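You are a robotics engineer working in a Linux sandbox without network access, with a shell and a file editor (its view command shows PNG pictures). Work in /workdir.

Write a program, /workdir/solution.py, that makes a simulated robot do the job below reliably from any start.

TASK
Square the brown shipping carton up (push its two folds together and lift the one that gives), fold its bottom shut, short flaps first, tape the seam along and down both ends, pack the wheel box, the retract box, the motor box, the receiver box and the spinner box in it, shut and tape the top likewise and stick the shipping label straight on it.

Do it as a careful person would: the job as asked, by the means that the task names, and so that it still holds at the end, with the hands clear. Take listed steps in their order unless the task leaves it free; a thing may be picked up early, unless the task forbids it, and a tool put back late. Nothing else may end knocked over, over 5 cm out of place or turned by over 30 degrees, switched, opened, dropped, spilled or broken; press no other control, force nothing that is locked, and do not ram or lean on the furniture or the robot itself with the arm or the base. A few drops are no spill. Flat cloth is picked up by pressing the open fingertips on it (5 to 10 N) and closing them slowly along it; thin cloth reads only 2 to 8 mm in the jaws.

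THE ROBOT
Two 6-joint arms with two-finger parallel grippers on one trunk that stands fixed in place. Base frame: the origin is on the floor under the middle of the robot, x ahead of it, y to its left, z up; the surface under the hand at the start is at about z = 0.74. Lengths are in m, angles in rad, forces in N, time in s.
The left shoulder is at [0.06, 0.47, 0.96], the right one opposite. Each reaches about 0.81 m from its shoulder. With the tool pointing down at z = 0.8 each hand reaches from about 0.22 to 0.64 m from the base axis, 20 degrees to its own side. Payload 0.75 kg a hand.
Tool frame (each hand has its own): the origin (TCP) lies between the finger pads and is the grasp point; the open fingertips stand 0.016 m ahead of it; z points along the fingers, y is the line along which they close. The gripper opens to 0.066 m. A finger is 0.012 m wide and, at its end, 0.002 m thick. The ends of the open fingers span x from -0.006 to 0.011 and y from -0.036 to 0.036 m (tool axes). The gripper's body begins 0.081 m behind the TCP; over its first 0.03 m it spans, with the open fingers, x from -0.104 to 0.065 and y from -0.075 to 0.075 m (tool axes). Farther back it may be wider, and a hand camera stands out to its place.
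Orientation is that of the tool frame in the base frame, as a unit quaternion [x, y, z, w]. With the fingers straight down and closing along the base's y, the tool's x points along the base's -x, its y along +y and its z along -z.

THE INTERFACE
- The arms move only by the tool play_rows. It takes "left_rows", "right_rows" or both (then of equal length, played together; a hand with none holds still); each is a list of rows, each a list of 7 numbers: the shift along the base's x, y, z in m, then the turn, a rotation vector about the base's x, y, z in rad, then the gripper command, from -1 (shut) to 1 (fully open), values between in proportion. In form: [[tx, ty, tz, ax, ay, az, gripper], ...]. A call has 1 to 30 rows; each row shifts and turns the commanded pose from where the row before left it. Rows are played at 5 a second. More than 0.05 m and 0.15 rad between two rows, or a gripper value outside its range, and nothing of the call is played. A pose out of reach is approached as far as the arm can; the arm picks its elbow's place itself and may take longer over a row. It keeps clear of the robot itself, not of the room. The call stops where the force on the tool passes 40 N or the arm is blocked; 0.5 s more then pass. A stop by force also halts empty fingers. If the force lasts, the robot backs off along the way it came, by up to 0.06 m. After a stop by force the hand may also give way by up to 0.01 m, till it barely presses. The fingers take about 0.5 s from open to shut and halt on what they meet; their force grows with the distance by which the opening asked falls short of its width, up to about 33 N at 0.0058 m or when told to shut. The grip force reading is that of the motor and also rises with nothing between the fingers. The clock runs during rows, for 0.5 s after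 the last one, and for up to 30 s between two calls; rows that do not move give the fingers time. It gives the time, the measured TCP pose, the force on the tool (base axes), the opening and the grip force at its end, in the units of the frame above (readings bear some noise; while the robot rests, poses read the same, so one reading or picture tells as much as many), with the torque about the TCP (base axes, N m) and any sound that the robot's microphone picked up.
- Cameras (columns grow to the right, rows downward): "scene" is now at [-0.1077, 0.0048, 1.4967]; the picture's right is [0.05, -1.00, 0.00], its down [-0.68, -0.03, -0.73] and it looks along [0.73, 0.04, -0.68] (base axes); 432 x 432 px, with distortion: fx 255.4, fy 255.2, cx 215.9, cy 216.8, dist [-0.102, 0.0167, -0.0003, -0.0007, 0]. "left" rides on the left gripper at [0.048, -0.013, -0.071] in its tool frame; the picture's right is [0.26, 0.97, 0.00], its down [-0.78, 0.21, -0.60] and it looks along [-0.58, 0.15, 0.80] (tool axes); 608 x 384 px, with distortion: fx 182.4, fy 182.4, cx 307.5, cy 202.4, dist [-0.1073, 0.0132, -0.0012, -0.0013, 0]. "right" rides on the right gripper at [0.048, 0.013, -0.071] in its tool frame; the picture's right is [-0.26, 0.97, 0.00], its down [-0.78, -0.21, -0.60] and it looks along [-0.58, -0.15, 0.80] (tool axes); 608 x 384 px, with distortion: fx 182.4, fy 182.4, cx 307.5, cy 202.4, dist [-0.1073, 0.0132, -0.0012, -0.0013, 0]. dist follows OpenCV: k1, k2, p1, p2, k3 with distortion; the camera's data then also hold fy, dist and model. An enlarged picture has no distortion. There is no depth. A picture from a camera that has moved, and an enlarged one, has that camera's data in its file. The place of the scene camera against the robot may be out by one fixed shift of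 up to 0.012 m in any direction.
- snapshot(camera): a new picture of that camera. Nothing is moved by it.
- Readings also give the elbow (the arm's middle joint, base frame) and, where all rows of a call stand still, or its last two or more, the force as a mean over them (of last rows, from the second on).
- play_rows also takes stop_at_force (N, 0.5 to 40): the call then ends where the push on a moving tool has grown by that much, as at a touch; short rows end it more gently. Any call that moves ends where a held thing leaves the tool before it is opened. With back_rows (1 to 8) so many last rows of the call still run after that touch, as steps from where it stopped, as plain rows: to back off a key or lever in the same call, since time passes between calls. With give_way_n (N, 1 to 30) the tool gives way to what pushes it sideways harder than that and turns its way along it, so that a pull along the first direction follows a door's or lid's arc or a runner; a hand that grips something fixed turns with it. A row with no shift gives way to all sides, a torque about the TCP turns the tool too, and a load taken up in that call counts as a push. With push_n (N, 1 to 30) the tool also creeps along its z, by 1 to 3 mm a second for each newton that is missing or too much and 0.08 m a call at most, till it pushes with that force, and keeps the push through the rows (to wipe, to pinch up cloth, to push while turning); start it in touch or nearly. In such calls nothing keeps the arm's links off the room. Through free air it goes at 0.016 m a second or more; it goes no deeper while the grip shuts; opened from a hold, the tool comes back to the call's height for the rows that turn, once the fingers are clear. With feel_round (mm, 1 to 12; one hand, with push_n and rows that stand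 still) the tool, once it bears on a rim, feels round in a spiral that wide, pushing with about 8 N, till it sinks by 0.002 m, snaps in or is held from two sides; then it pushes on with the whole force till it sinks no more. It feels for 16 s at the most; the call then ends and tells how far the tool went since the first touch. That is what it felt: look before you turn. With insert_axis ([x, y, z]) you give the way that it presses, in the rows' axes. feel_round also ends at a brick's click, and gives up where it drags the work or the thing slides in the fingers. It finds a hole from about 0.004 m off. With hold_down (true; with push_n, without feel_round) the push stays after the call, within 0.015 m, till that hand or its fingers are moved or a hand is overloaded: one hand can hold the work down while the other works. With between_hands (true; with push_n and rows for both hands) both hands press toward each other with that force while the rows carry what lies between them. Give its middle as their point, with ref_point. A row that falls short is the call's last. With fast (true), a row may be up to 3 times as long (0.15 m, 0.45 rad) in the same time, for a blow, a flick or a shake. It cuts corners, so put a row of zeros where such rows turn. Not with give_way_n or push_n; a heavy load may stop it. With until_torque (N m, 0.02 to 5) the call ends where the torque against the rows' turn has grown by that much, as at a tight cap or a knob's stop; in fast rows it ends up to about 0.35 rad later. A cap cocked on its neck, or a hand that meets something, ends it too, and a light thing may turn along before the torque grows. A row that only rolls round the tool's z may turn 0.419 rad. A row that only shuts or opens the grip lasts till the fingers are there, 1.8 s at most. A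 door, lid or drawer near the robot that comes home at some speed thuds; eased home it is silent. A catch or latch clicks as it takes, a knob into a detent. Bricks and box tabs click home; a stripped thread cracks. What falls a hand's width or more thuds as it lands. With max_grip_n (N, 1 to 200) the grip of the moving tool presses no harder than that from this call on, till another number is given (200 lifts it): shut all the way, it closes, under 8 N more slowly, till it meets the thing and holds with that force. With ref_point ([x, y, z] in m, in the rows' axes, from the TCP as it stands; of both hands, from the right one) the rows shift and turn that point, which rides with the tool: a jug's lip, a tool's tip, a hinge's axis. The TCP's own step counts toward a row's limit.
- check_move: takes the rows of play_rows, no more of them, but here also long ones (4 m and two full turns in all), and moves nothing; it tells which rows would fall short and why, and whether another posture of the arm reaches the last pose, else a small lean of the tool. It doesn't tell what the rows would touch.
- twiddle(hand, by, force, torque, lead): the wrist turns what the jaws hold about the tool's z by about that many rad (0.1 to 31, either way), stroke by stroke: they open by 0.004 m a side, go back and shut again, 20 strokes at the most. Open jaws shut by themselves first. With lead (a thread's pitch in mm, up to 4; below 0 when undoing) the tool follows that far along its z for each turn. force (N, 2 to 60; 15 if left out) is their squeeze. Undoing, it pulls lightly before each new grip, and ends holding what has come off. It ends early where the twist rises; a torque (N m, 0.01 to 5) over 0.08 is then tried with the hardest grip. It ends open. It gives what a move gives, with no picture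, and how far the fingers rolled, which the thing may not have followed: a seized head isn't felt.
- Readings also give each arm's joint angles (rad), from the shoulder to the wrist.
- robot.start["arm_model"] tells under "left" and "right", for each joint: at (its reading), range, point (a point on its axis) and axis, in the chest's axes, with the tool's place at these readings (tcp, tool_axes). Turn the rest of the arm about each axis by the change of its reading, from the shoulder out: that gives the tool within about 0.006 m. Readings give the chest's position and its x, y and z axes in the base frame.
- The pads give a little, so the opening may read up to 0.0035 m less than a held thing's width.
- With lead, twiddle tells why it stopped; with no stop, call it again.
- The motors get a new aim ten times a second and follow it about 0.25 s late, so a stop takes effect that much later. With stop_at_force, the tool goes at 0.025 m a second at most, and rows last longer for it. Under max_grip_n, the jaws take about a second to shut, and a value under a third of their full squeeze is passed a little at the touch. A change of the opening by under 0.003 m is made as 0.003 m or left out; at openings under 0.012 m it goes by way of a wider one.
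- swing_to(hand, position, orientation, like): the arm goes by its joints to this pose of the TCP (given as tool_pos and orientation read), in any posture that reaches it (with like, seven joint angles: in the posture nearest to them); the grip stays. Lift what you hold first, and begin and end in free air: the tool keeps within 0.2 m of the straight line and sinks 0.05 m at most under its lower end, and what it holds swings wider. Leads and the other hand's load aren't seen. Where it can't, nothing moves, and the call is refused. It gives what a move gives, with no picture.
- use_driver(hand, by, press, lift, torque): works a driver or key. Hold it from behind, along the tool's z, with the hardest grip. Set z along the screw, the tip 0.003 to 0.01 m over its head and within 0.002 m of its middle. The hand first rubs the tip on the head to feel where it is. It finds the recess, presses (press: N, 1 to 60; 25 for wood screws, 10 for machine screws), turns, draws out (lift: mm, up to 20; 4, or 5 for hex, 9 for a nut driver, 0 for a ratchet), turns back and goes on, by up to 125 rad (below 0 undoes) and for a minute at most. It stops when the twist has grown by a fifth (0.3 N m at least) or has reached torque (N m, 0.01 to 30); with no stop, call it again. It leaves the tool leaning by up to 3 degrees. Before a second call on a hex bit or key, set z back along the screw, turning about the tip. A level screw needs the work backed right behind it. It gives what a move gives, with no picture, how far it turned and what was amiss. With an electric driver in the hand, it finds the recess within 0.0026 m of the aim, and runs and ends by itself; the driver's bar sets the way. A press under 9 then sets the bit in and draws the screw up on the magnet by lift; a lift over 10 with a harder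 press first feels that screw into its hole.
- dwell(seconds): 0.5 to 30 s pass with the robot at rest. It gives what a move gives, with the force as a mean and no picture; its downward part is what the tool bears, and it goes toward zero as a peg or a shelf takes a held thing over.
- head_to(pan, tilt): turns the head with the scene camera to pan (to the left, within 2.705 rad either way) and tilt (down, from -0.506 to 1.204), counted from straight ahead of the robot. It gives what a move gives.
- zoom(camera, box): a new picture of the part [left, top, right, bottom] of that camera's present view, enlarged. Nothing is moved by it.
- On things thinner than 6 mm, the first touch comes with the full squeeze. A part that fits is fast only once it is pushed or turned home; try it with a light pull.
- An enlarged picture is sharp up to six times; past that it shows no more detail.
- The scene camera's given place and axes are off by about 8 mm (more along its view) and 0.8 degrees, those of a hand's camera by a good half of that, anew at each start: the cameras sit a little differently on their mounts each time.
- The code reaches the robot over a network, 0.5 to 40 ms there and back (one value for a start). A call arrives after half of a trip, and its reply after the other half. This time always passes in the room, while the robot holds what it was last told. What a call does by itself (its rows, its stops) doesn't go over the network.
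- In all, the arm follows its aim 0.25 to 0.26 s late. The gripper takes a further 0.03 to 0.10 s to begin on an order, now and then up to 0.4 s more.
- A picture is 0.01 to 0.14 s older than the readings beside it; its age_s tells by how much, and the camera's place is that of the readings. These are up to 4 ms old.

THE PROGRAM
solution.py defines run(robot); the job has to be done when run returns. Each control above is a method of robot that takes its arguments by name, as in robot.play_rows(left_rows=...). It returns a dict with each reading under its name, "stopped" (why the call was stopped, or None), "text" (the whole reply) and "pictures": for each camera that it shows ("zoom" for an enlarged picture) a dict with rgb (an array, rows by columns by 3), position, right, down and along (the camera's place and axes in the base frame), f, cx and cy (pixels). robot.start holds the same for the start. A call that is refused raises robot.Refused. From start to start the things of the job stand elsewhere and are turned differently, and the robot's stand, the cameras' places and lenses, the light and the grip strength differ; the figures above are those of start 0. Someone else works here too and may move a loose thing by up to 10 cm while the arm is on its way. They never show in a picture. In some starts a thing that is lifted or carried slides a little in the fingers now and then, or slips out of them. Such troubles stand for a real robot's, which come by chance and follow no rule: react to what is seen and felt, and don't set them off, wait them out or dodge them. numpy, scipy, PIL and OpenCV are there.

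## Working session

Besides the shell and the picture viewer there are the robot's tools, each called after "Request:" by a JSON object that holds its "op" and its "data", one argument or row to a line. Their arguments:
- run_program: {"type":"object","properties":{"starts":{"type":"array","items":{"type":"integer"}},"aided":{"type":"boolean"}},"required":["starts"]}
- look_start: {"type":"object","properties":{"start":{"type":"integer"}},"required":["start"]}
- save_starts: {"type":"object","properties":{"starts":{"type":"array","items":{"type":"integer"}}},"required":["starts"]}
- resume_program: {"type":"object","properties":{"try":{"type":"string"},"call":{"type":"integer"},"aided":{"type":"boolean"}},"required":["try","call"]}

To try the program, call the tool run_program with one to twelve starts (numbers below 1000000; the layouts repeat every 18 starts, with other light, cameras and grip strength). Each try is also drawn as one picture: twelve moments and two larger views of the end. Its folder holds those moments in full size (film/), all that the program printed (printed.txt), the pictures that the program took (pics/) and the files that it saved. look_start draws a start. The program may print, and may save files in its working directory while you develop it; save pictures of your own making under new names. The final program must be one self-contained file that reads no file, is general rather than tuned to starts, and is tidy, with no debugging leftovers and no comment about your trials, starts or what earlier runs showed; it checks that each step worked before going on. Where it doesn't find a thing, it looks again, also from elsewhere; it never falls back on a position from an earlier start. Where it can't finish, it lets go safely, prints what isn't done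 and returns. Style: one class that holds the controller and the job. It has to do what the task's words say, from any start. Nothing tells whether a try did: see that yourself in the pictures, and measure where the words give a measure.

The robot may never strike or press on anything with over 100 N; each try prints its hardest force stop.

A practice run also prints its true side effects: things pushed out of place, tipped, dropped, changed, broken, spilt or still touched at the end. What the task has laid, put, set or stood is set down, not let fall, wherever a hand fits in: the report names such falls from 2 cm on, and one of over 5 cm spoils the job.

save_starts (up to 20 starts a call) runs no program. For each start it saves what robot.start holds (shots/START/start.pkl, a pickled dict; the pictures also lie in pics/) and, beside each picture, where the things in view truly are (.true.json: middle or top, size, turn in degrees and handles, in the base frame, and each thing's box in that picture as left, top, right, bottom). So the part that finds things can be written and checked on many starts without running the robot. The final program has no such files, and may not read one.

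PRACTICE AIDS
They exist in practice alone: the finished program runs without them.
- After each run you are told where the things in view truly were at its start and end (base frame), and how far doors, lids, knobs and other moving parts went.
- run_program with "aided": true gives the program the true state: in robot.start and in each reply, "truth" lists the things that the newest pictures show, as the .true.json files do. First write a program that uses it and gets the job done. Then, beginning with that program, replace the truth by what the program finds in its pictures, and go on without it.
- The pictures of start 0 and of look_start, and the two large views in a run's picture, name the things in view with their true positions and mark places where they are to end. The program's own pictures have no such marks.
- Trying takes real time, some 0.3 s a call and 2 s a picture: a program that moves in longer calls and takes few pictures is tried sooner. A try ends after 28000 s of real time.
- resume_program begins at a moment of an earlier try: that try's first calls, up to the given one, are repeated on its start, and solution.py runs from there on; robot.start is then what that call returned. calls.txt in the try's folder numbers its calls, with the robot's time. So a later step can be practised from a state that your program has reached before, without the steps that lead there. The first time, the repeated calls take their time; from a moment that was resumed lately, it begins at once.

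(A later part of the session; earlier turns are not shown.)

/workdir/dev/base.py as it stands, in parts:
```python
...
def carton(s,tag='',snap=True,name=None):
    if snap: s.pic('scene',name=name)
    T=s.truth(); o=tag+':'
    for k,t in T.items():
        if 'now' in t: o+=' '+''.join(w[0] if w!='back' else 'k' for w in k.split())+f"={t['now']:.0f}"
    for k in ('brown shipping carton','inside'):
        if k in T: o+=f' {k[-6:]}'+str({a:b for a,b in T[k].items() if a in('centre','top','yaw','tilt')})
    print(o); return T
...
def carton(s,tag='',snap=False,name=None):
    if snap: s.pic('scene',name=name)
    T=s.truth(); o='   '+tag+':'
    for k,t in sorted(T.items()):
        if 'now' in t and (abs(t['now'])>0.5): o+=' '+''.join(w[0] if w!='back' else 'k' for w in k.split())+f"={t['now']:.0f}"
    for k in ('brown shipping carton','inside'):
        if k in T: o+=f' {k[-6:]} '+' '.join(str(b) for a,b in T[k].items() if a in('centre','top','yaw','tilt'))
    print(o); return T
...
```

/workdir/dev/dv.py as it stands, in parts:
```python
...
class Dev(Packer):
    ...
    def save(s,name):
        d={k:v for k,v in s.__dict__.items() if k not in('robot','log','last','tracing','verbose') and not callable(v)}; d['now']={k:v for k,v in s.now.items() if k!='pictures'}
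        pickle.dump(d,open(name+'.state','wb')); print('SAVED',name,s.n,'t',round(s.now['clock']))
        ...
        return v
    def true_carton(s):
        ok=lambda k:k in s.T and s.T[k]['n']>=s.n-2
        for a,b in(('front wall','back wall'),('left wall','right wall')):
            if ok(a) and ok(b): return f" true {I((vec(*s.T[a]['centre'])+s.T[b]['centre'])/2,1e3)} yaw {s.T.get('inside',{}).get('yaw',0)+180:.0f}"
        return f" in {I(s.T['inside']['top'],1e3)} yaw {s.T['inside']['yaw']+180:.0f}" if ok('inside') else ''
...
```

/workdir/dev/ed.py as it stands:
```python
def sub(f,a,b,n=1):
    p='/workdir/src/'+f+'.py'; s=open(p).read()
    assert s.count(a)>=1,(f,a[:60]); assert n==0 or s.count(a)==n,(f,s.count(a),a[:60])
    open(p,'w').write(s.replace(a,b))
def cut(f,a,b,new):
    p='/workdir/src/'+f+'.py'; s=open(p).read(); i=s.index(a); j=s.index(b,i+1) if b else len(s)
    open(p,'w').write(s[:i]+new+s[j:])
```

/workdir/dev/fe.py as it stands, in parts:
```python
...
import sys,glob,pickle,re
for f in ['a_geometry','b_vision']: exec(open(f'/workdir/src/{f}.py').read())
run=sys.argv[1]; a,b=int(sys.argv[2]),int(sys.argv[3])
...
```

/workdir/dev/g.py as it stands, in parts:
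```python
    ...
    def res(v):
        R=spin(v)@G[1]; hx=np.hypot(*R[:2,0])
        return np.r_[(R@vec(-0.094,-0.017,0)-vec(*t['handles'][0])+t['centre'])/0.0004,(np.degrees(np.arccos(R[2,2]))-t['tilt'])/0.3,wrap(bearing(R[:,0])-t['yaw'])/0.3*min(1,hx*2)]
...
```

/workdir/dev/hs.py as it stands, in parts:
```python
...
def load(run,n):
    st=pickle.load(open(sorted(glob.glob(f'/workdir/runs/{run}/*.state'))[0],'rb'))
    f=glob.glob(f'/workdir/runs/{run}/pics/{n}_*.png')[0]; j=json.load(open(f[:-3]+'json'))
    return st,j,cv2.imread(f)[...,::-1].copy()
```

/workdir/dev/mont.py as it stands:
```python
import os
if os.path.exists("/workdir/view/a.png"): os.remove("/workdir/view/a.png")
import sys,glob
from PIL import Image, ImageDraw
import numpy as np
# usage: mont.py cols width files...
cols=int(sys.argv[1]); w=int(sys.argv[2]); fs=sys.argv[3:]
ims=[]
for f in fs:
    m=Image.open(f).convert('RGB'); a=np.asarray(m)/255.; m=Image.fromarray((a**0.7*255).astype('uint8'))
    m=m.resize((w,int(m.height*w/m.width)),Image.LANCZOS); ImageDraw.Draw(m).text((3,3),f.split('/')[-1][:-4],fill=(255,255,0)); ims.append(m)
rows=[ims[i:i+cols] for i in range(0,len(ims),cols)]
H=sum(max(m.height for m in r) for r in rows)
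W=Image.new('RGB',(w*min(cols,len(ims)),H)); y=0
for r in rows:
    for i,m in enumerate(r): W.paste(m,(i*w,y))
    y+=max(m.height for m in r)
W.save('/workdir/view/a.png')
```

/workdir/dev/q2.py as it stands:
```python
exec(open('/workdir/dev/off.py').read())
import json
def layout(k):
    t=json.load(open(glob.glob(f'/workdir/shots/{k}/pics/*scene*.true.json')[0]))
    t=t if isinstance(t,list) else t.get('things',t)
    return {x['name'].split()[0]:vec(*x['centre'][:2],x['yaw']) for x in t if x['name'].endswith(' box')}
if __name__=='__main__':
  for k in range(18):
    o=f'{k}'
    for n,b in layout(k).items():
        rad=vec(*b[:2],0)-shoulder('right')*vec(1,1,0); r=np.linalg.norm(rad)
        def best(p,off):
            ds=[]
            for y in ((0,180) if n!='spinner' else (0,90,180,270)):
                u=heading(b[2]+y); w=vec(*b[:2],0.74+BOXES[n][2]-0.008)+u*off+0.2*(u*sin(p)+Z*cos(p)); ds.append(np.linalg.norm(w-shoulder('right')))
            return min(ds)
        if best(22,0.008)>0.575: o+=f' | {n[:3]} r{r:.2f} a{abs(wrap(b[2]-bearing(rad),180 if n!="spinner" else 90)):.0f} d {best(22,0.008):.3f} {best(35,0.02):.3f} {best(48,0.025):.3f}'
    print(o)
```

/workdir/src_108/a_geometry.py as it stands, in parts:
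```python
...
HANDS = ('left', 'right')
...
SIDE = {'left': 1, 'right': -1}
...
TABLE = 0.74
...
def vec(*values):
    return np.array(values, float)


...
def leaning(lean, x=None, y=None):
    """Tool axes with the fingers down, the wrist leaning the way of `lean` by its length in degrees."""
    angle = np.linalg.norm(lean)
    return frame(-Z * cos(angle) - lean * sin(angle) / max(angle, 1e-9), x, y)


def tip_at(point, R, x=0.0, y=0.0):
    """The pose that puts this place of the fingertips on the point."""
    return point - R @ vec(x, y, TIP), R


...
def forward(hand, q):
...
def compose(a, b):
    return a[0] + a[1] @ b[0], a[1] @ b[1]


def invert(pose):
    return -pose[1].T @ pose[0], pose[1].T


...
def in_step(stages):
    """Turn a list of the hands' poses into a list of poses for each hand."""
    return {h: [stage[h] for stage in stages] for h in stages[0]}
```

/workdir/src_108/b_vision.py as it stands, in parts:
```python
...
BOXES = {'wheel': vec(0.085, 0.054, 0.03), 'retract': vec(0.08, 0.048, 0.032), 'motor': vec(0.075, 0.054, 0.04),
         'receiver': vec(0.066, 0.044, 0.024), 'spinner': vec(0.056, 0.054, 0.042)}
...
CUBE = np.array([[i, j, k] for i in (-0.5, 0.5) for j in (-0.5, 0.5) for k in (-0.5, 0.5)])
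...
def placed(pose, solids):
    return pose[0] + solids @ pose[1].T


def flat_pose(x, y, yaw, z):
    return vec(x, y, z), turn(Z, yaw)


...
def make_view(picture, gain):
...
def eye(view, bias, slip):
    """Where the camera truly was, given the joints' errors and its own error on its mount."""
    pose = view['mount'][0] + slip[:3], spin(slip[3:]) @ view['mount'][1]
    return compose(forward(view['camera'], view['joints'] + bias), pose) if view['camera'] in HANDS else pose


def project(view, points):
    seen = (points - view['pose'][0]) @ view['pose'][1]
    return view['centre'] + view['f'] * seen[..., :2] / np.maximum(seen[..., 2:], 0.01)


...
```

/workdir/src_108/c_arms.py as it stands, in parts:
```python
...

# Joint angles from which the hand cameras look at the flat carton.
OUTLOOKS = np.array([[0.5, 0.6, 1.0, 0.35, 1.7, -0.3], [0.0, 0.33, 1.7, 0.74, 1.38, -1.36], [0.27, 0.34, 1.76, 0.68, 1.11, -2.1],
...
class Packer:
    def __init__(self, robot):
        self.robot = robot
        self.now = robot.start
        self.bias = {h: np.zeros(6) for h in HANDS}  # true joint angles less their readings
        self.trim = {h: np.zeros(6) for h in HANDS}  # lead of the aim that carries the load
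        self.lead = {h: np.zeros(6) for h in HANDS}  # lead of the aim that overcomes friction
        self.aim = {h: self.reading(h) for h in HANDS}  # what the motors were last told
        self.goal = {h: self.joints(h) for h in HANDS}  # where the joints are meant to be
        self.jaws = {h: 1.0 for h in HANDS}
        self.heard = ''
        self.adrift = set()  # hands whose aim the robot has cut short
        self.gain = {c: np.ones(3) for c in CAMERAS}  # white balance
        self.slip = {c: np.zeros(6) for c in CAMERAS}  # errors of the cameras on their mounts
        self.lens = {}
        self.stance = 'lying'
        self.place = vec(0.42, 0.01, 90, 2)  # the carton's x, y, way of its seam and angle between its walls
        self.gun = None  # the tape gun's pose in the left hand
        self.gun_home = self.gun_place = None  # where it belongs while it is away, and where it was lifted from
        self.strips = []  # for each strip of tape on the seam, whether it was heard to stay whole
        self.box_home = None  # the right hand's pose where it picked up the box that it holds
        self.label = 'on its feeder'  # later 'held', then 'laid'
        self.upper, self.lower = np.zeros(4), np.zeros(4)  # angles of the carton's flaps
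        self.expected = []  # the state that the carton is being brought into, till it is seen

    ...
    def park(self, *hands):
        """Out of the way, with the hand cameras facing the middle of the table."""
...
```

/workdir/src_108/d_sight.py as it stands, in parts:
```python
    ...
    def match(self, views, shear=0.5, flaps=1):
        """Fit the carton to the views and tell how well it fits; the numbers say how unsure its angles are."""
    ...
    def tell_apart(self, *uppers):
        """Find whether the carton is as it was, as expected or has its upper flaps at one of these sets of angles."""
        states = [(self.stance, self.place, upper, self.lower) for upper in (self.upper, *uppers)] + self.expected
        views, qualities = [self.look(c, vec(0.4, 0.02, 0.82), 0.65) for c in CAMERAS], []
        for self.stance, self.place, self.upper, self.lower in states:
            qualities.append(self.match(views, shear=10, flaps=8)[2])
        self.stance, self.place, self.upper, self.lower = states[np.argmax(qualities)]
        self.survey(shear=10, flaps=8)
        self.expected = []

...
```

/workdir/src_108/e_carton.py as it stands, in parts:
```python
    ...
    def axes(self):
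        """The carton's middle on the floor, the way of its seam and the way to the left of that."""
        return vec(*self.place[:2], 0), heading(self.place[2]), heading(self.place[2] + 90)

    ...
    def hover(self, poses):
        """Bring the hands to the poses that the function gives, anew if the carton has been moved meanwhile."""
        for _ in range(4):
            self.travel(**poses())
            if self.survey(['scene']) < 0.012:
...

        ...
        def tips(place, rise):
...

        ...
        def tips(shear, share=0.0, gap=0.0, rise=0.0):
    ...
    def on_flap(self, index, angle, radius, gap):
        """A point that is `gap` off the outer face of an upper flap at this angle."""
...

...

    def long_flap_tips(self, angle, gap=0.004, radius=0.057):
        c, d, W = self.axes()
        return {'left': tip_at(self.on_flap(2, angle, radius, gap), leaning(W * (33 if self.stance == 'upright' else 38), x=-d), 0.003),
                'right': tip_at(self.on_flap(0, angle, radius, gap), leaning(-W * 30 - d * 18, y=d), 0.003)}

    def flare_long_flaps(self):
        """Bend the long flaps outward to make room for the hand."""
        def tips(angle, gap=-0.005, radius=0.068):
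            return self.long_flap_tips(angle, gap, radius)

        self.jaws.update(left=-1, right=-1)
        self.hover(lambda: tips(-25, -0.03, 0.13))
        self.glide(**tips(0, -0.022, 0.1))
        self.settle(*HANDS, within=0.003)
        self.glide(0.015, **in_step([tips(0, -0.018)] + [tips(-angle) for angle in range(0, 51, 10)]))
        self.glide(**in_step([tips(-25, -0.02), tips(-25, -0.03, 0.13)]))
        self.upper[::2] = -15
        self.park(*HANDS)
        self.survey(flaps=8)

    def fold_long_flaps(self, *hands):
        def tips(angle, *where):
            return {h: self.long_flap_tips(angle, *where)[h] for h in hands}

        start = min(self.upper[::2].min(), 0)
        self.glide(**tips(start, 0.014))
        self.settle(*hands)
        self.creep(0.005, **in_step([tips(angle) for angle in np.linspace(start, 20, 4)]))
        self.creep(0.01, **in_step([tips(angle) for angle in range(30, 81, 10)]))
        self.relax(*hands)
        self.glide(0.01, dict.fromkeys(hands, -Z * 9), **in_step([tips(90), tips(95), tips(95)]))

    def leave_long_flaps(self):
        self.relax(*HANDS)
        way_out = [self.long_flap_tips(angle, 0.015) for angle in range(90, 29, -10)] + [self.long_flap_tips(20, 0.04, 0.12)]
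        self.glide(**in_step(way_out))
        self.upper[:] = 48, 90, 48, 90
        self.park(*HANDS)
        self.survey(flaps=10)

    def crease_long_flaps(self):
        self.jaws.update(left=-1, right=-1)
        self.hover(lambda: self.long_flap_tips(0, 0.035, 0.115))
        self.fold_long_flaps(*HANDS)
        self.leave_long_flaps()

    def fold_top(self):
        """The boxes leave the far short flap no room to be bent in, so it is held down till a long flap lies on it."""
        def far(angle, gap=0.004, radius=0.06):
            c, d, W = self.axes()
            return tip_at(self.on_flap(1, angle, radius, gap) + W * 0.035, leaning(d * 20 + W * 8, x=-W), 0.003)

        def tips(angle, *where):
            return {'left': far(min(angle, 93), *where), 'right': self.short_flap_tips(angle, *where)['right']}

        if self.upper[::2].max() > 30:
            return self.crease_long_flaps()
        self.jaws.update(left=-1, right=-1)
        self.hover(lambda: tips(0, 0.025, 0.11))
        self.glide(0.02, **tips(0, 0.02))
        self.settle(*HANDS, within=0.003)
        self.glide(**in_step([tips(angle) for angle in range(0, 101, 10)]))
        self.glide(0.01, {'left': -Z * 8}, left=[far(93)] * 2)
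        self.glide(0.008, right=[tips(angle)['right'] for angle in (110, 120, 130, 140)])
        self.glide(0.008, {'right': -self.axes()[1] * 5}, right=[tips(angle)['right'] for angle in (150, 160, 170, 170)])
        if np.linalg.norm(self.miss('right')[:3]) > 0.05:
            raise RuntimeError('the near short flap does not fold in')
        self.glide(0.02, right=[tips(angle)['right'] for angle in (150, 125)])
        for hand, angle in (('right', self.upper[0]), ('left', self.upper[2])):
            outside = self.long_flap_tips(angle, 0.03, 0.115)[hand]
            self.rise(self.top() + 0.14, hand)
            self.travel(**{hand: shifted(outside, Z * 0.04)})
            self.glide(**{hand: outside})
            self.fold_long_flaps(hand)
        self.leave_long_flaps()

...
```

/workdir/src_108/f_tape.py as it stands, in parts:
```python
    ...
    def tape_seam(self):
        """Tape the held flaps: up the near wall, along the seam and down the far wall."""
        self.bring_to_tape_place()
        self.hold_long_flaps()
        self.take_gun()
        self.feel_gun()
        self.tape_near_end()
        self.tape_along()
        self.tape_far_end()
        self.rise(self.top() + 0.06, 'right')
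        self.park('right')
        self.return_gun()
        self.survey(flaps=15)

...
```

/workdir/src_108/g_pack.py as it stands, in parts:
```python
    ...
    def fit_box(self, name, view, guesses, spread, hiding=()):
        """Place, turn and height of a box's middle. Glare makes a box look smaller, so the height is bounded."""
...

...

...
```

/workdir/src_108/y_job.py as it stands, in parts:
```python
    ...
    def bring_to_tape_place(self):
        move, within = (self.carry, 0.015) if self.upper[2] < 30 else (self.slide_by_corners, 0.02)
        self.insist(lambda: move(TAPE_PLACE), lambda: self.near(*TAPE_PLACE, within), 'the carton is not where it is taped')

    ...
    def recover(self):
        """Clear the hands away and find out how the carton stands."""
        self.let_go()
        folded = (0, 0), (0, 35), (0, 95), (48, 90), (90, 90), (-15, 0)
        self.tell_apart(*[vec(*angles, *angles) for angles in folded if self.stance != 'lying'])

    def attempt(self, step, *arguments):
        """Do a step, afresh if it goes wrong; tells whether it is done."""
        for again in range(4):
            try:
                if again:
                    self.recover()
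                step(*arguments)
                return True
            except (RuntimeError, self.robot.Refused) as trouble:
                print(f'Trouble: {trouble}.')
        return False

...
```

```bash
cd /workdir; python3 - <<'P'
exec(open('dev/ed.py').read())
sub('a_geometry',"# Joint angles from which","""# Angles that the right, far, left and near flap may spring back to; the last three are left by a fold that has failed.
FLAP_STATES = np.array([[0, 0, 0, 0], [0, 35, 0, 35], [0, 95, 0, 95], [48, 90, 48, 90], [90, 90, 90, 90], [-15, 0, -15, 0],
                        [48, 90, 0, 90], [0, 90, 48, 90], [0, 55, 0, 90]], float)

# Joint angles from which""")
sub('c_arms',"        self.box_home = None  # the right","        self.packed = set()\n        self.box_home = None  # the right")
cut('e_carton',"    def long_flap_tips(","    def flare_long_flaps",'''    def long_flap_tips(self, angle, gap=0.004, radius=0.057):
        """On the packed carton they are abreast of the finger that holds the far short flap, lest the carton turn about it."""
        c, d, W = self.axes()
        left, right = (self.on_flap(index, angle, radius, gap) + d * 0.04 * bool(self.packed) for index in (2, 0))
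        return {'left': tip_at(left, leaning(W * (33 if self.stance == 'upright' else 38), x=-d), 0.003),
                'right': tip_at(right, leaning(-W * 30 - d * 18, y=d), 0.003)}

''')
sub('e_carton',"dict.fromkeys(hands, -Z * 9), **in_step([tips(90)","dict.fromkeys(hands, -Z * (14 if self.packed else 9)), **in_step([tips(90)")
cut('e_carton',"        self.upper[:] = 48, 90, 48, 90\n","    def fold_top",'''        self.upper[:] = 48, 90, 48, 90
        self.park(*HANDS)
        self.tell_apart(*FLAP_STATES[-3:])
        if self.upper.min() < 30:
            raise RuntimeError('a flap does not stay folded')

    def crease_long_flaps(self):
        """Fold both at once, so that the pushes cancel; one that is creased already is pressed down first to hold the carton."""
        creased = [h for h in HANDS if self.upper[1 + SIDE[h]] > 30]
        self.jaws.update(left=-1, right=-1)
        self.hover(lambda: self.long_flap_tips(0, 0.035, 0.115))
        for hands in filter(None, (creased, [h for h in HANDS if h not in creased])):
            self.fold_long_flaps(*hands)
        self.leave_long_flaps()

''')
sub('e_carton',"        if self.upper[::2].max() > 30:\n            return self.crease","        self.bring_to_tape_place()\n        if self.upper[::2].max() > 30:\n            return self.crease")
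sub('e_carton',"{'left': -Z * 8}, left=[far(93)] * 2)","{'left': -Z * 14}, left=[far(93)] * 2)")
sub('y_job',"if self.upper[2] < 30 else (self.slide_by_corners, 0.02)","if self.upper[2] < 30 and not self.packed else (self.slide_by_corners, 0.02)")
cut('y_job',"        folded = (0, 0)","    def attempt","        self.tell_apart(*FLAP_STATES.copy() if self.stance != 'lying' else ())\n\n")
sub('d_sight',"(self.stance, self.place, upper, self.lower) for upper in (self.upper, *uppers)]","(self.stance, self.place, upper.copy(), self.lower) for upper in (self.upper, *uppers)]")
sub('y_job',"*FLAP_STATES.copy() if","*FLAP_STATES if")
P
grep -n 'packed\|def job' -A0 src/*.py dev/*.py | head -30; cat dev/full.py; awk '/SAVED 15stow/{f=1} f' runs/108_start71/printed.txt | cut -c1-170 | head -20; python3 dev/mont.py 2 600 runs/108_start71/fit076.jpg runs/108_start71/fit077.jpg runs/108_start71/fit081.jpg runs/108_start71/fit085.jpg
```

```text
src/g_pack.py:34:        """Places and sizes of the carton and of the boxes that are packed after this one."""
--
src/y_job.py:62:        print('The carton is packed, taped and labelled.')
--
dev/full.py:12:def job(s,first=0,last=99):
--
dev/m8.py:46:def job(s,first=0,last=99):
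STEPS=['calibrate','slide_flat','pop_open','stand_up','twist_square','start_short_flaps','fold_short_flaps','carry','crease_long_flaps','hold_long_flaps','tape_seam','roll_over','flare_long_flaps','stow_box','fold_top','stick_label']
def wrapstep(name):
    f=getattr(Dev,name)
    def g(s,*a,**k):
        r=f(s,*a,**k); s.v['k']=s.v.get('k',0)+1
        if name=='stow_box': boxline(s,a[0],'stowed')
        if name=='stick_label': labline(s,'end')
        if name in('stick_label',): s.peek(s.middle(),0.4,f'{name}{s.v["k"]}')
        s.save(f'{s.v["k"]:02d}{name.split("_")[0]}'); return r
    setattr(Dev,name,g)
for _n in STEPS: wrapstep(_n)
def job(s,first=0,last=99):
    steps=sum(s.plan().values(),[])
    for step in steps[first:last]:
        if DRY: step[0](*step[1:])
        elif not s.attempt(*step): print('GAVE UP'); s.let_go(); return
    print('ALL DONE')
_ts=Dev.tape_shows
def ts(s,view,marks):
    far=marks[0][0]>0; r=_ts(s,view,marks)
    if not DRY:
        Image.fromarray((np.clip(view['rgb'],0,1)*255).astype(np.uint8)).save(f'tape{s.n}.jpg')
        print('   tape', 'far' if far else 'near', ''.join('#' if b else '.' for b in _ts(s,view,[((1 if far else -1)*0.124,-k/1e3) for k in range(5,90,5)])), 'ok' if r.all() else ''.join('#' if b else '.' for b in r), s.strips)
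    return r|DRY
Dev.tape_shows=ts
if DRY:
    Dev.span=lambda s:(0.41 if s.jaws['left']<0 and s.target('right')[0][2]<0.82 else 0.39); _i=Dev.insist
    Dev.insist=lambda s,a,d,f:(a(),d())
    _tw=Dev.pop_open
if DRY:
    def _ta(s): s.stance,s.place,s.upper,s.lower=s.expected[-1]
    Dev.tell_apart=_ta
    Dev.roller_place=lambda s:vec(-110,5)*(1 if s.v.setdefault('rp',0)>=0 else 1) if s.target('left')[0][0]<0.36 else vec(136,-45)
SAVED 15stow 423 t 502
   f70 motor scene q1.00 err 9,2 0 z 0
   f71 receiver scene q0.88 err 7,5 2 z -1
   f72 spinner scene q1.00 err 8,4 2 z -0
   draw motor 303,-351,41,760 by -8,-29,0
   f73 motor right q0.72 err 6,5 -0 z -2
[438] drawn motor 289,-380,760 yaw -139.0 tilt 0 | s,w -352,-276 age 0 g 0 hand 294,-370,798 e 2,2,0 T 4,-5,-8,10,0,-3
   f74 motor scene q1.00 err 10,2 0 z -0
   f75 receiver scene q0.88 err 7,4 2 z -1
   f76 spinner scene q1.00 err 8,4 2 z -0
   f77 motor right q0.29 err -9,20 -7 z -3
   f78 motor scene q1.00 err 10,1 0 z -0
   f79 receiver scene q0.86 err 7,4 2 z -1
   f80 spinner scene q1.00 err 8,4 2 z -0
   f81 motor right q0.30 err -7,21 -6 z -3
   f82 motor scene q1.00 err 10,1 0 z -0
   f83 receiver scene q0.88 err 7,4 2 z -1
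   f84 spinner scene q1.00 err 8,4 2 z -0
   f85 motor right q0.41 err -9,20 -2 z -3
   f86 motor scene q1.00 err 10,1 1 z -0Traceback (most recent call last):
  File "<stdin>", line 2, in <module>
  File "<string>", line 3, in sub
AssertionError: ('a_geometry', '# Joint angles from which')
```

View /workdir/view/a.png

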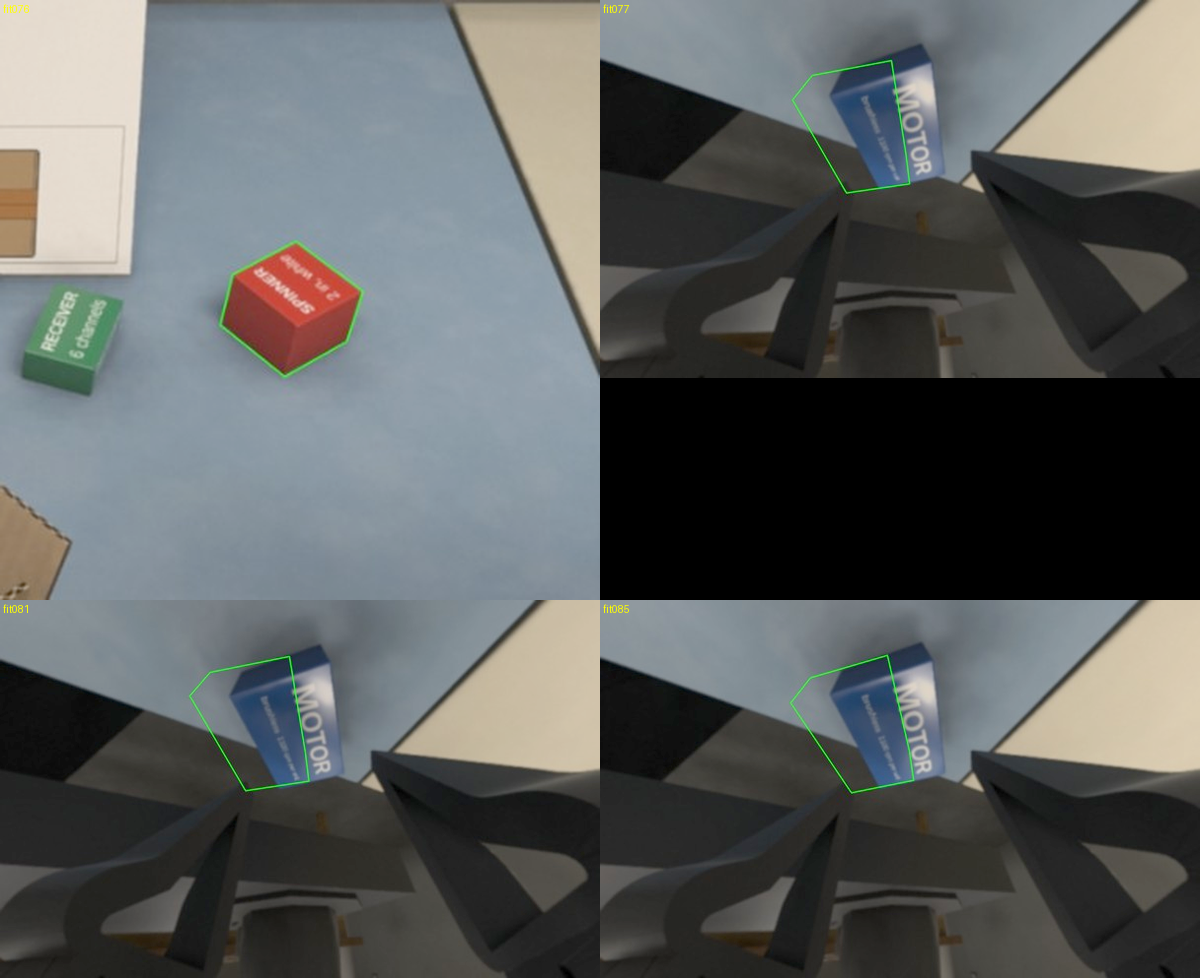

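```bash
cd /workdir; cat dev/ed.py; grep -n 'Joint angles from' src/*.py; cat dev/final.sh; python3 - <<'P'
import cv2,numpy as np
from PIL import Image
im=np.array(Image.open('runs/108_start71/fit077.jpg')).astype(np.float32)/255
h,s,v=cv2.split(cv2.cvtColor(im,cv2.COLOR_RGB2HSV))
for y in (40,70,85,100,120,150,175):
    print(y,' '.join(f'{h[y,x]:.0f}/{s[y,x]*100:.0f}/{v[y,x]*100:.0f}' for x in (200,260,290,310,325,333,340,352,370,420)))
P
ls runs/108_start71/pics | wc -l; ls dev/*.py | tr '\n' ' '
```

```text
def sub(f,a,b,n=1):
    p='/workdir/src/'+f+'.py'; s=open(p).read()
    assert s.count(a)>=1,(f,a[:60]); assert n==0 or s.count(a)==n,(f,s.count(a),a[:60])
    open(p,'w').write(s.replace(a,b))
def cut(f,a,b,new):
    p='/workdir/src/'+f+'.py'; s=open(p).read(); i=s.index(a); j=s.index(b,i+1) if b else len(s)
    open(p,'w').write(s[:i]+new+s[j:])
src/c_arms.py:15:# Joint angles from which the hand cameras look at the flat carton.
#!/bin/bash
cd /workdir; cat src/*.py > solution.py; python3 -c "import ast;ast.parse(open('solution.py').read())"; python3 -m pyflakes solution.py 2>/dev/null; wc solution.py; md5sum solution.py
40 206/15/43 207/12/31 207/13/27 207/13/26 196/15/29 208/15/35 208/15/35 208/16/33 208/15/34 203/19/44
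70 206/14/45 167/85/15 219/61/20 220/53/27 225/11/58 224/15/56 212/19/30 207/12/31 206/16/39 203/17/48
85 186/18/45 216/68/22 220/53/32 247/6/54 37/12/79 35/9/76 215/23/29 208/16/31 206/16/39 203/17/48
100 180/21/45 213/79/27 215/76/28 264/5/38 340/3/70 37/14/81 218/8/40 208/16/32 201/17/39 203/17/50
120 167/17/45 218/60/31 223/52/29 320/5/52 312/3/60 230/15/48 224/18/47 201/17/32 208/18/41 203/16/51
150 48/15/13 219/40/25 216/36/42 160/58/36 220/2/68 217/27/43 220/40/45 203/20/42 203/18/46 34/26/71
175 48/15/13 0/0/13 217/67/41 172/51/36 215/13/53 225/22/54 220/36/50 205/18/47 201/14/47 206/37/7
726
dev/base.py dev/c2.py dev/calib.py dev/calib2.py dev/core.py dev/dry.py dev/dv.py dev/e1.py dev/e10.py dev/e11.py dev/e12.py dev/e13.py dev/e14.py dev/e15.py dev/e16.py dev/e17.py dev/e2.py dev/e3.py dev/e4.py dev/e5.py dev/e6.py dev/e7.py dev/e8.py dev/e9.py dev/ed.py dev/f1.py dev/f2.py dev/f3.py dev/f4.py dev/f5.py dev/f6.py dev/f7.py dev/f8.py dev/f9.py dev/fe.py dev/full.py dev/fuzz.py dev/g.py dev/hs.py dev/kin.py dev/lab.py dev/lay.py dev/lg.py dev/lr.py dev/lr2.py dev/m1.py dev/m2.py dev/m3.py dev/m4.py dev/m5.py dev/m6.py dev/m7.py dev/m8.py dev/mont.py dev/n1.py dev/n2.py dev/n3.py dev/n4.py dev/n5.py dev/n6.py dev/n7.py dev/n8.py dev/off.py dev/p1.py dev/pops.py dev/q1.py dev/q2.py dev/rect.py dev/srch.py dev/st.py dev/sysid.py dev/sysid2.py dev/sysid3.py dev/sysid4.py dev/t1.py dev/t10.py dev/t11.py dev/t2.py dev/t3.py dev/t4.py dev/t5.py dev/t6.py dev/t7.py dev/t8.py dev/t9.py dev/walls.py 
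```

```bash
cd /workdir; python3 - <<'P'
exec(open('dev/ed.py').read())
sub('c_arms',"# Joint angles from which","""# Angles that the right, far, left and near flap may spring back to; the last three are left by a fold that has failed.
FLAP_STATES = np.array([[0, 0, 0, 0], [0, 35, 0, 35], [0, 95, 0, 95], [48, 90, 48, 90], [90, 90, 90, 90], [-15, 0, -15, 0],
                        [48, 90, 0, 90], [0, 90, 48, 90], [0, 55, 0, 90]], float)

# Joint angles from which""")
sub('c_arms',"        self.box_home = None  # the right","        self.packed = set()\n        self.box_home = None  # the right")
cut('e_carton',"    def long_flap_tips(","    def flare_long_flaps",'''    def long_flap_tips(self, angle, gap=0.004, radius=0.057):
        """On the packed carton they are abreast of the finger that holds the far short flap, lest the carton turn about it."""
        c, d, W = self.axes()
        left, right = (self.on_flap(index, angle, radius, gap) + d * 0.04 * bool(self.packed) for index in (2, 0))
        return {'left': tip_at(left, leaning(W * (33 if self.stance == 'upright' else 38), x=-d), 0.003),
                'right': tip_at(right, leaning(-W * 30 - d * 18, y=d), 0.003)}

''')
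sub('e_carton',"dict.fromkeys(hands, -Z * 9), **in_step([tips(90)","dict.fromkeys(hands, -Z * (14 if self.packed else 9)), **in_step([tips(90)")
cut('e_carton',"        self.upper[:] = 48, 90, 48, 90\n","    def fold_top",'''        self.upper[:] = 48, 90, 48, 90
        self.park(*HANDS)
        self.tell_apart(*FLAP_STATES[-3:])
        if self.upper.min() < 30:
            raise RuntimeError('a flap does not stay folded')

    def crease_long_flaps(self):
        """Fold both at once, so that the pushes cancel; one that is creased already is pressed down first to hold the carton."""
        creased = [h for h in HANDS if self.upper[1 + SIDE[h]] > 30]
        self.jaws.update(left=-1, right=-1)
        self.hover(lambda: self.long_flap_tips(0, 0.035, 0.115))
        for hands in filter(None, (creased, [h for h in HANDS if h not in creased])):
            self.fold_long_flaps(*hands)
        self.leave_long_flaps()

''')
sub('e_carton',"        if self.upper[::2].max() > 30:\n            return self.crease","        self.bring_to_tape_place()\n        if self.upper[::2].max() > 30:\n            return self.crease")
sub('e_carton',"{'left': -Z * 8}, left=[far(93)] * 2)","{'left': -Z * 14}, left=[far(93)] * 2)")
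sub('y_job',"if self.upper[2] < 30 else (self.slide_by_corners, 0.02)","if self.upper[2] < 30 and not self.packed else (self.slide_by_corners, 0.02)")
cut('y_job',"        folded = (0, 0)","    def attempt","        self.tell_apart(*FLAP_STATES if self.stance != 'lying' else ())\n\n")
sub('d_sight',"(self.stance, self.place, upper, self.lower) for upper in (self.upper, *uppers)]","(self.stance, self.place, upper.copy(), self.lower) for upper in (self.upper, *uppers)]")
P
ls runs/108_start71/pics | sed -n '300,312p'; cat runs/108_start71/pics/$(ls runs/108_start71/pics | grep 'right.json' | tail -1) | head -c 700; echo; sed -n '1,8p' runs/108_start71/calls.txt | cut -c1-200; cat dev/p1.py | head -50; grep 'right q\|feel ' runs/108_start*/printed.txt | grep -v 'label' | awk '{q=$5; sub("q","",q); if (q+0<0.7) print}' | cut -c10-90 | head -70
```

```text
529_scene.png
530_zoom.json
530_zoom.png
531_scene.json
531_scene.png
532_zoom.json
532_zoom.png
533_scene.json
533_scene.png
534_zoom.json
534_zoom.png
541_right.json
541_right.png
{"position": [0.3504, -0.3519, 0.8842], "right": [0.461, -0.8797, 0.1165], "down": [-0.5978, -0.2109, 0.7734], "along": [-0.6558, -0.4261, -0.6231], "f": 182.4, "cx": 307.5, "cy": 202.4, "fy": 182.4, "dist": [-0.1073, 0.0132, -0.0012, -0.0013, 0], "model": "radial", "age_s": 0.03}
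1 1.1 s head_to
2 4.2 s play_rows
3 4.2 s snapshot
4 4.3 s zoom
5 4.5 s snapshot
6 4.5 s snapshot
7 6.5 s play_rows
8 6.6 s snapshot
def boxline(s,name,tag='',snap=True):
    if snap: s.look('scene')
    t=s.T.get(name+' box')
    if not t: return
    c,d,W=s.axes(); p=vec(*t['centre'])
    print(f"[{s.n}] {tag} {name} {I(p,1e3)} yaw {t['yaw']} tilt {t['tilt']} | s,w {I([(p-c)@d,(p-c)@W],1e3)} age {s.n-t['n']} g {s.gap('right')*1e3:.0f} hand {I(s.pose('right')[0],1e3)} e {I(s.miss('right')[:3],1e3)} T {I(s.trim['right'],1e3)}")
_fb=Dev.fit_box
def fb(s,name,view,g,sp,*a):
    x,q=_fb(s,name,view,g,sp,*a); t=s.T.get(name+' box')
    if t and (s.verbose or q<0.75 or np.linalg.norm(x[:2]-t['centre'][:2])>0.006): print(f"   f{_K[0]} {name} {view['camera']} q{q:.2f} err {I(x[:2]-t['centre'][:2],1e3)} {wrap(x[2]-t['yaw'],90):.0f} z {(x[3]-t['centre'][2])*1e3:.0f}")
    return x,q
Dev.fit_box=fb
if DRY:
    exec(open('/workdir/dev/q2.py').read().split('\n',1)[1].split("if __name")[0].replace('import json','import json,glob')); L=layout(5); L['receiver'][0]=0.5
    Dev.find_box=lambda s,n:np.r_[L[n],TABLE+BOXES[n][2]/2]; Dev.gap=lambda s,h:(0.05 if h=="right" else 0.022) if s.jaws[h]<0 else 0.066; BOXES={k:np.r_[v[0],0.05,v[2]] for k,v in BOXES.items()}
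if DRY: Dev.find_label=lambda s:flat_pose(0.52,0.465,0,0.815)
def labline(s,tag=''):
    s.look('scene'); t=s.T.get('shipping label'); c,d,W=s.axes()
    if t: p=vec(*t['centre'])-c; print(f"[{s.n}] {tag} label s,w,z {I([p@d,p@W,p[2]-s.top()],1e3)} yaw {wrap(t['yaw']+90-s.place[2],180):.0f} tilt {t['tilt']} ft {t.get('foot_top_z')} age {s.n-t['n']} e {I(s.miss('left')[:3],1e3)} F {I(s.now['left_contact_force'])}")

_fe=Dev.feel_box
def fe(s,name,held):
    new=_fe(s,name,held); t=s.T.get(name+' box')
    if t and not DRY:
        e0,e1=[s.axes()[1]@(compose(s.pose('right'),h)[0]-t['centre'])*1e3 for h in(held,new)]
        print(f"   f{_K[0]} feel {name} q{LASTQ[0]:.2f} err along {e0:.0f} -> {e1:.0f} age {s.n-t['n']}")
    return new
Dev.feel_box=fe
_dr=Dev.draw_box
def dr(s,name,place,shift):
    print('   draw',name,I(place*vec(1e3,1e3,1,1e3)),'by',I(shift,1e3)); _dr(s,name,place,shift); boxline(s,name,'drawn')
    if DRY: L[name]=np.array(L[name])+np.r_[shift[:2],0]
Dev.draw_box=dr
if DRY: Dev.spot_box=lambda s,n,c:np.r_[L[n],TABLE+BOXES[n][2]/2]
start60/printed.txt:   f77 feel retract q0.03 err along 3 -> 3 age 0
start60/printed.txt:   f85 feel motor q0.62 err along 3 -> 4 age 0
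start62/printed.txt:   f103 feel retract q0.00 err along 0 -> 0 age 0
start62/printed.txt:   f109 motor right q0.53 err 5,0 0 z -5
start63/printed.txt:   f48 wheel right q0.67 err 8,7 0 z -2
start63/printed.txt:   f59 feel wheel q0.62 err along 6 -> 9 age 0
start63/printed.txt:   f80 feel retract q0.00 err along 4 -> 4 age 0
start63/printed.txt:   f86 motor right q0.62 err 3,3 1 z -5
start63/printed.txt:   f88 feel motor q0.66 err along 3 -> 3 age 0
start64/printed.txt:   f70 wheel right q0.49 err 13,22 21 z -27
start64/printed.txt:   f71 wheel right q0.49 err 13,22 21 z -27
start64/printed.txt:   f72 wheel right q0.32 err 33,-12 39 z -27
start64/printed.txt:   f73 wheel right q0.32 err 33,-12 39 z -27
start64/printed.txt:   f74 wheel right q0.32 err 8,10 1 z -27
start64/printed.txt:   f75 wheel right q0.32 err 8,10 1 z -27
start64/printed.txt:   f88 wheel right q0.50 err 13,21 20 z -27
start64/printed.txt:   f89 wheel right q0.50 err 13,21 20 z -27
start64/printed.txt:   f90 wheel right q0.30 err 32,-12 39 z -27
start64/printed.txt:   f91 wheel right q0.30 err 32,-12 39 z -27
start64/printed.txt:   f92 wheel right q0.32 err 8,10 1 z -28
start64/printed.txt:   f93 wheel right q0.32 err 8,10 1 z -28
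start64/printed.txt:   f106 wheel right q0.49 err 12,21 21 z -27
start64/printed.txt:   f107 wheel right q0.49 err 12,21 21 z -27
start64/printed.txt:   f108 wheel right q0.30 err 31,-11 39 z -27
start64/printed.txt:   f109 wheel right q0.30 err 31,-11 39 z -27
start64/printed.txt:   f110 wheel right q0.32 err 8,10 1 z -28
start64/printed.txt:   f111 wheel right q0.32 err 8,10 1 z -28
start65/printed.txt:   f58 feel retract q0.02 err along 4 -> 4 age 0
start66/printed.txt:   f63 feel retract q0.37 err along 5 -> 5 age 0
start67/printed.txt:   f46 wheel right q0.55 err 11,1 -2 z -3
start67/printed.txt:   f76 feel retract q0.07 err along 3 -> 3 age 0
start68/printed.txt:   f53 wheel right q0.62 err 15,8 1 z 0
start68/printed.txt:   f59 wheel right q0.54 err 11,7 0 z -3
start68/printed.txt:   f65 wheel right q0.60 err 6,5 2 z -3
start68/printed.txt:   f77 feel retract q0.09 err along 4 -> 4 age 0
start69/printed.txt:   f65 feel retract q0.02 err along -2 -> -2 age 0
start69/printed.txt:   f86 feel receiver q0.68 err along -1 -> -2 age 0
start70/printed.txt:   f63 feel retract q0.16 err along 4 -> 4 age 0
start70/printed.txt:   f68 motor right q0.58 err 2,-1 1 z -3
start70/printed.txt:   f85 spinner right q0.68 err 2,4 -2 z -3
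start71/printed.txt:   f57 feel wheel q0.59 err along 6 -> 14 age 0
start71/printed.txt:   f68 feel retract q0.04 err along 7 -> 7 age 0
start71/printed.txt:   f69 retract right q0.54 err 20,15 -0 z -0
start71/printed.txt:   f77 motor right q0.29 err -9,20 -7 z -3
start71/printed.txt:   f81 motor right q0.30 err -7,21 -6 z -3
start71/printed.txt:   f85 motor right q0.41 err -9,20 -2 z -3
start71/printed.txt:   f89 motor right q0.25 err -9,19 -7 z -3
start71/printed.txt:   f93 motor right q0.24 err -9,19 -2 z -3
start71/printed.txt:   f97 motor right q0.37 err -19,15 -10 z -3
start71/printed.txt:   f101 motor right q0.32 err -8,20 -7 z -3
start71/printed.txt:   f113 motor right q0.25 err -8,19 -8 z -3
start71/printed.txt:   f117 motor right q0.26 err -8,21 -9 z -3
start71/printed.txt:   f121 motor right q0.24 err -14,15 -10 z -2
start71/printed.txt:   f125 motor right q0.29 err -8,20 -9 z -3
start71/printed.txt:   f129 motor right q0.25 err -10,19 -12 z -3
start71/printed.txt:   f133 motor right q0.32 err -8,21 -7 z -3
start71/printed.txt:   f137 motor right q0.30 err -9,20 -8 z -3
start71/printed.txt:   f141 motor right q0.31 err -17,16 -13 z -3
start71/printed.txt:   f153 motor right q0.33 err -8,19 -6 z -3
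start71/printed.txt:   f157 motor right q0.27 err -9,19 -4 z -3
start71/printed.txt:   f161 motor right q0.37 err -9,19 -1 z -3
start71/printed.txt:   f165 motor right q0.29 err -7,20 -5 z -3
start71/printed.txt:   f169 motor right q0.26 err -14,18 -13 z -3
start71/printed.txt:   f173 motor right q0.27 err -9,19 -6 z -3
start71/printed.txt:   f177 motor right q0.33 err -9,19 -2 z -3
start71/printed.txt:   f181 motor right q0.28 err -10,19 -9 z -2
start71/printed.txt:   f193 motor right q0.24 err -9,20 -8 z -2
start71/printed.txt:   f197 motor right q0.24 err -10,19 -10 z -3
start71/printed.txt:   f201 motor right q0.32 err -10,20 -2 z -4
start71/printed.txt:   f205 motor right q0.35 err -9,20 -2 z -3
```

```bash
cd /workdir; python3 dev/mont.py 3 480 runs/108_start62/fit109.jpg runs/108_start63/fit086.jpg runs/108_start67/fit046.jpg runs/108_start68/fit059.jpg runs/108_start70/fit068.jpg runs/108_start71/fit069.jpg runs/108_start71/fit057.jpg runs/108_start71/fit068.jpg runs/108_start60/fit085.jpg; grep -h '^ *f.* scene q' runs/108_start*/printed.txt runs/10[0-7]_start*/printed.txt | awk '{q=$4; sub("q","",q); if (q+0<0.8 && q+0>0.55) print $2,$4}' | sort | uniq -c | sort -k3 | head -30 | tr '\n' ';'
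```

```text
      1 retract q0.59;      1 retract q0.62;      1 retract q0.65;      1 retract q0.67;      1 retract q0.73;      1 motor q0.74;      2 spinner q0.74;      1 spinner q0.75;      1 motor q0.76;      1 wheel q0.76;      1 spinner q0.78;
```

View /workdir/view/a.png

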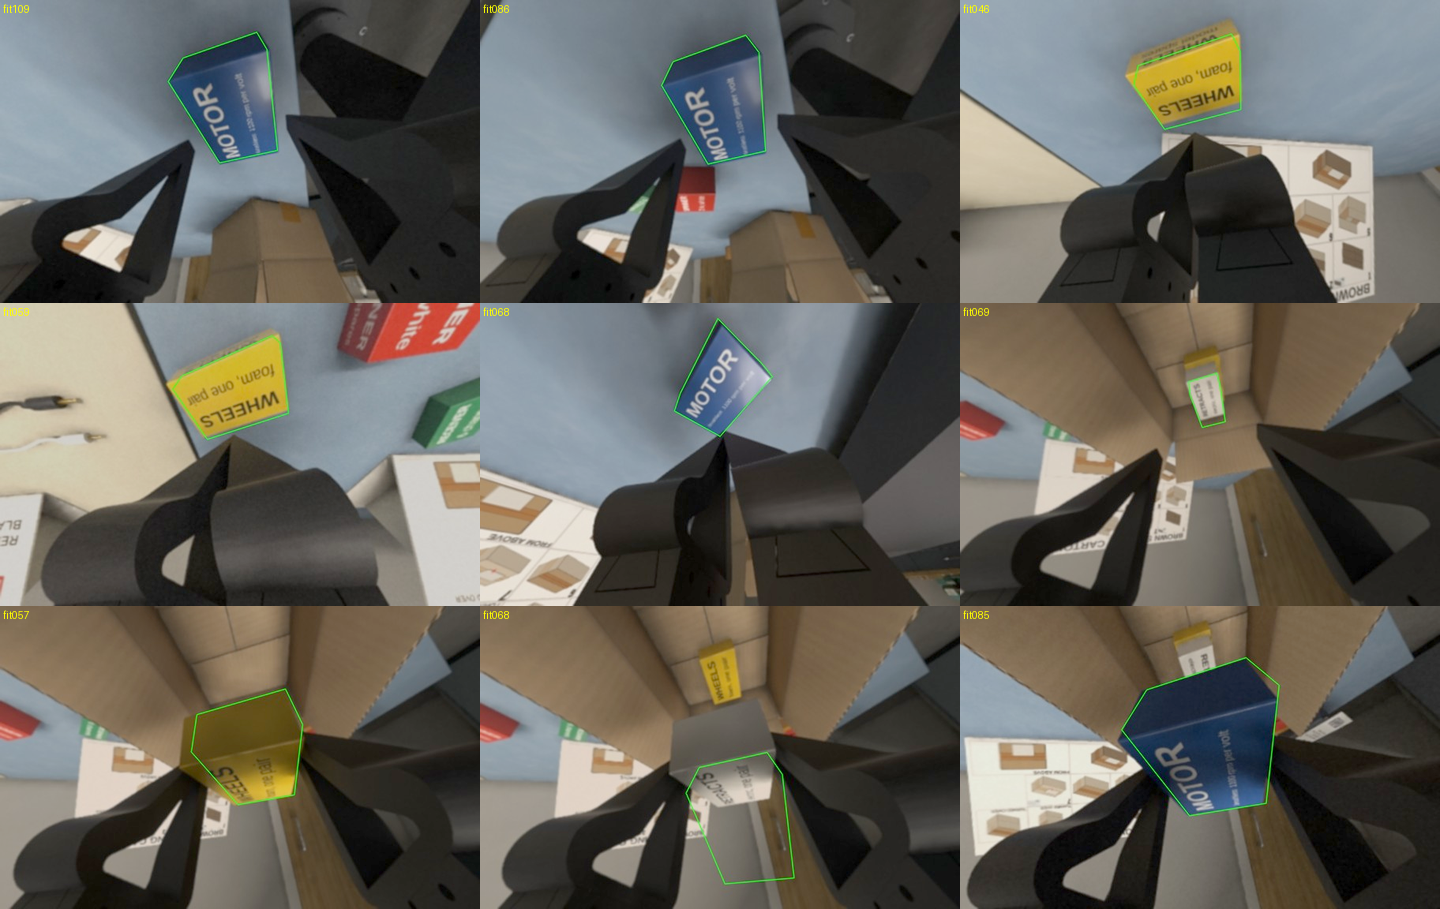

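```bash
cd /workdir; cat > dev/bx.py <<'P'
"""offline test of hand-camera box fits on saved pictures"""
import glob,json,pickle,sys,os,re
from PIL import Image
exec(''.join(open(f).read() for f in sorted(glob.glob('/workdir/src/[a-y]_*.py'))))
class R: pass
def samples():
    out=[]
    for run in sorted(glob.glob('/workdir/runs/108_start*')+glob.glob('/workdir/runs/10[0-4]_start*')):
        if not os.path.exists(run+'/log2.pkl'): continue
        txt=open(run+'/printed.txt').read().splitlines(); log=pickle.load(open(run+'/log2.pkl','rb'))
        saves=[(l.split()[1],int(l.split()[2])) for l in txt if l.startswith('SAVED')]
        st=[s for s in saves if 'flare' in s[0] or 'stow' in s[0]]
        if not st or 'flare' not in st[0][0]: continue
        pics={int(os.path.basename(f)[:-11]):f for f in glob.glob(run+'/pics/*_right.json')}
        for k,(nm,n0) in enumerate(st[:5]):
            name=list(BOXES)[k]; n1=st[k+1][1] if k+1<len(st) else n0+60
            d=pickle.load(open(f'{run}/{nm}.state','rb')); t=d['T'].get(name+' box')
            if not t: continue
            truths=[(n0,vec(*t['centre'][:2],t['yaw']))]
            for l in txt:
                if m:=re.match(r'\[(\d+)\] drawn '+name+r' (-?\d+),(-?\d+),\d+ yaw (\S+)',l): truths.append((int(m[1]),vec(int(m[2])/1e3,int(m[3])/1e3,float(m[4]))))
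            for n in sorted(pics):
                if not n0<n<n1: continue
                e=[e for e in log if e[0]<n][-1]; r=e[3]; P=vec(*r['right_tool_pos']); T=[x for m,x in truths if m<=n][-1]
                if P[2]>0.87 or np.linalg.norm(P[:2]-T[:2])>0.07: continue
                pic=json.load(open(pics[n])); pic['rgb']=np.array(Image.open(pics[n][:-4]+'png').convert('RGB'))
                if np.linalg.norm(vec(*pic['position'])-P)>0.1: continue
                v=make_view(pic,d['gain']['right']); j=np.delete(r['right_joint angles'],2)
                v.update(camera='right',joints=j,mount=compose(invert(forward('right',j)),v['pose']))
                v['pose']=eye(v,d['bias']['right'],d['slip']['right'])
                out.append((os.path.basename(run),n,name,v,np.r_[T,TABLE+BOXES[name][2]/2]))
    return out
def drawn(view,drawing):
    o=(np.clip(view['rgb'],0,1)*255).astype(np.uint8).copy()
    for s in drawing: cv2.polylines(o,[cv2.convexHull((np.clip(s,-1e4,1e4)*16).astype(np.int32))],True,(0,255,0),1,cv2.LINE_AA,4)
    return o
if __name__=='__main__':
    S=samples(); s=Packer.__new__(Packer); rng=np.random.default_rng(0); res=[]
    if len(sys.argv)>1: exec(sys.argv[1])
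    for run,n,name,v,T in S:
        g=T+vec(0.005,0.004,0,0)+rng.normal(size=4)*vec(0.004,0.004,2,0)
        x,q=s.fit_box(name,v,[g],vec(0.008,0.008,6,0.002)); e=x-T-vec(0.005,0.004,0,0)
        res.append((name,q,np.linalg.norm(e[:2])*1e3,abs(e[2]),run,n,v,x,e))
    for name in BOXES:
        a=np.array([r[1:4] for r in res if r[0]==name]); print(name,len(a),'q',np.percentile(a[:,0],[0,10,50]).round(2),'err',np.percentile(a[:,1],[50,90,100]).round(1),'yaw',np.percentile(a[:,2],[50,90,100]).round(1))
    bad=sorted(res,key=lambda r:r[1])[:12]
    for r in bad: print(r[4],r[5],r[0],round(r[1],2),(r[8]*vec(1e3,1e3,1,1e3)).round())
    ims=[drawn(r[6],[project(r[6],placed(flat_pose(*r[7]),CUBE*BOXES[r[0]]))])[:260,130:480] for r in bad]
    Image.fromarray(np.vstack([np.hstack(ims[i:i+4]) for i in (0,4,8)])).save('/workdir/view/a.png')
P
time python3 dev/bx.py
```

```text
Traceback (most recent call last):
  File "/workdir/dev/bx.py", line 45, in <module>
    a=np.array([r[1:4] for r in res if r[0]==name]); print(name,len(a),'q',np.percentile(a[:,0],[0,10,50]).round(2),'err',np.percentile(a[:,1],[50,90,100]).round(1),'yaw',np.percentile(a[:,2],[50,90,100]).round(1))
                                                                                         ~^^^^^
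IndexError: too many indices for array: array is 1-dimensional, but 2 were indexed

real	0m11.010s
user	0m4.227s
sys	0m2.060s
```

```bash
cd /workdir; ls runs/108_start71/pics | grep -v 'zoom\|scene' | tr '\n' ' ' | cut -c1-900; grep -n 'snapshot\|zoom' runs/108_start71/calls.txt | sed -n '150,160p'; grep -c 'snapshot\|zoom' runs/108_start71/calls.txt;  ls runs/108_start71/pics/*.png | wc -l
```

```text
000_left.json 000_left.png 000_right.json 000_right.png 005_left.json 005_left.png 006_right.json 006_right.png 008_left.json 008_left.png 009_right.json 009_right.png 011_left.json 011_left.png 012_right.json 012_right.png 015_left.json 015_left.png 016_right.json 016_right.png 018_left.json 018_left.png 019_right.json 019_right.png 021_left.json 021_left.png 022_right.json 022_right.png 025_left.json 025_left.png 026_right.json 026_right.png 028_left.json 028_left.png 029_right.json 029_right.png 032_left.json 032_left.png 033_right.json 033_right.png 386_right.json 386_right.png 389_right.json 389_right.png 399_right.json 399_right.png 415_right.json 415_right.png 432_right.json 432_right.png 438_right.json 438_right.png 452_right.json 452_right.png 462_right.json 462_right.png 475_right.json 475_right.png 494_right.json 494_right.png 509_right.json 509_right.png 525_right.json 525_ri
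491:491 572.2 s zoom
492:492 572.3 s snapshot
493:493 572.4 s zoom
500:500 583.2 s snapshot
504:504 591.7 s snapshot
505:505 591.8 s zoom
506:506 591.9 s snapshot
507:507 591.9 s zoom
508:508 592.0 s snapshot
509:509 592.1 s zoom
515:515 602.1 s snapshot
360
363
```

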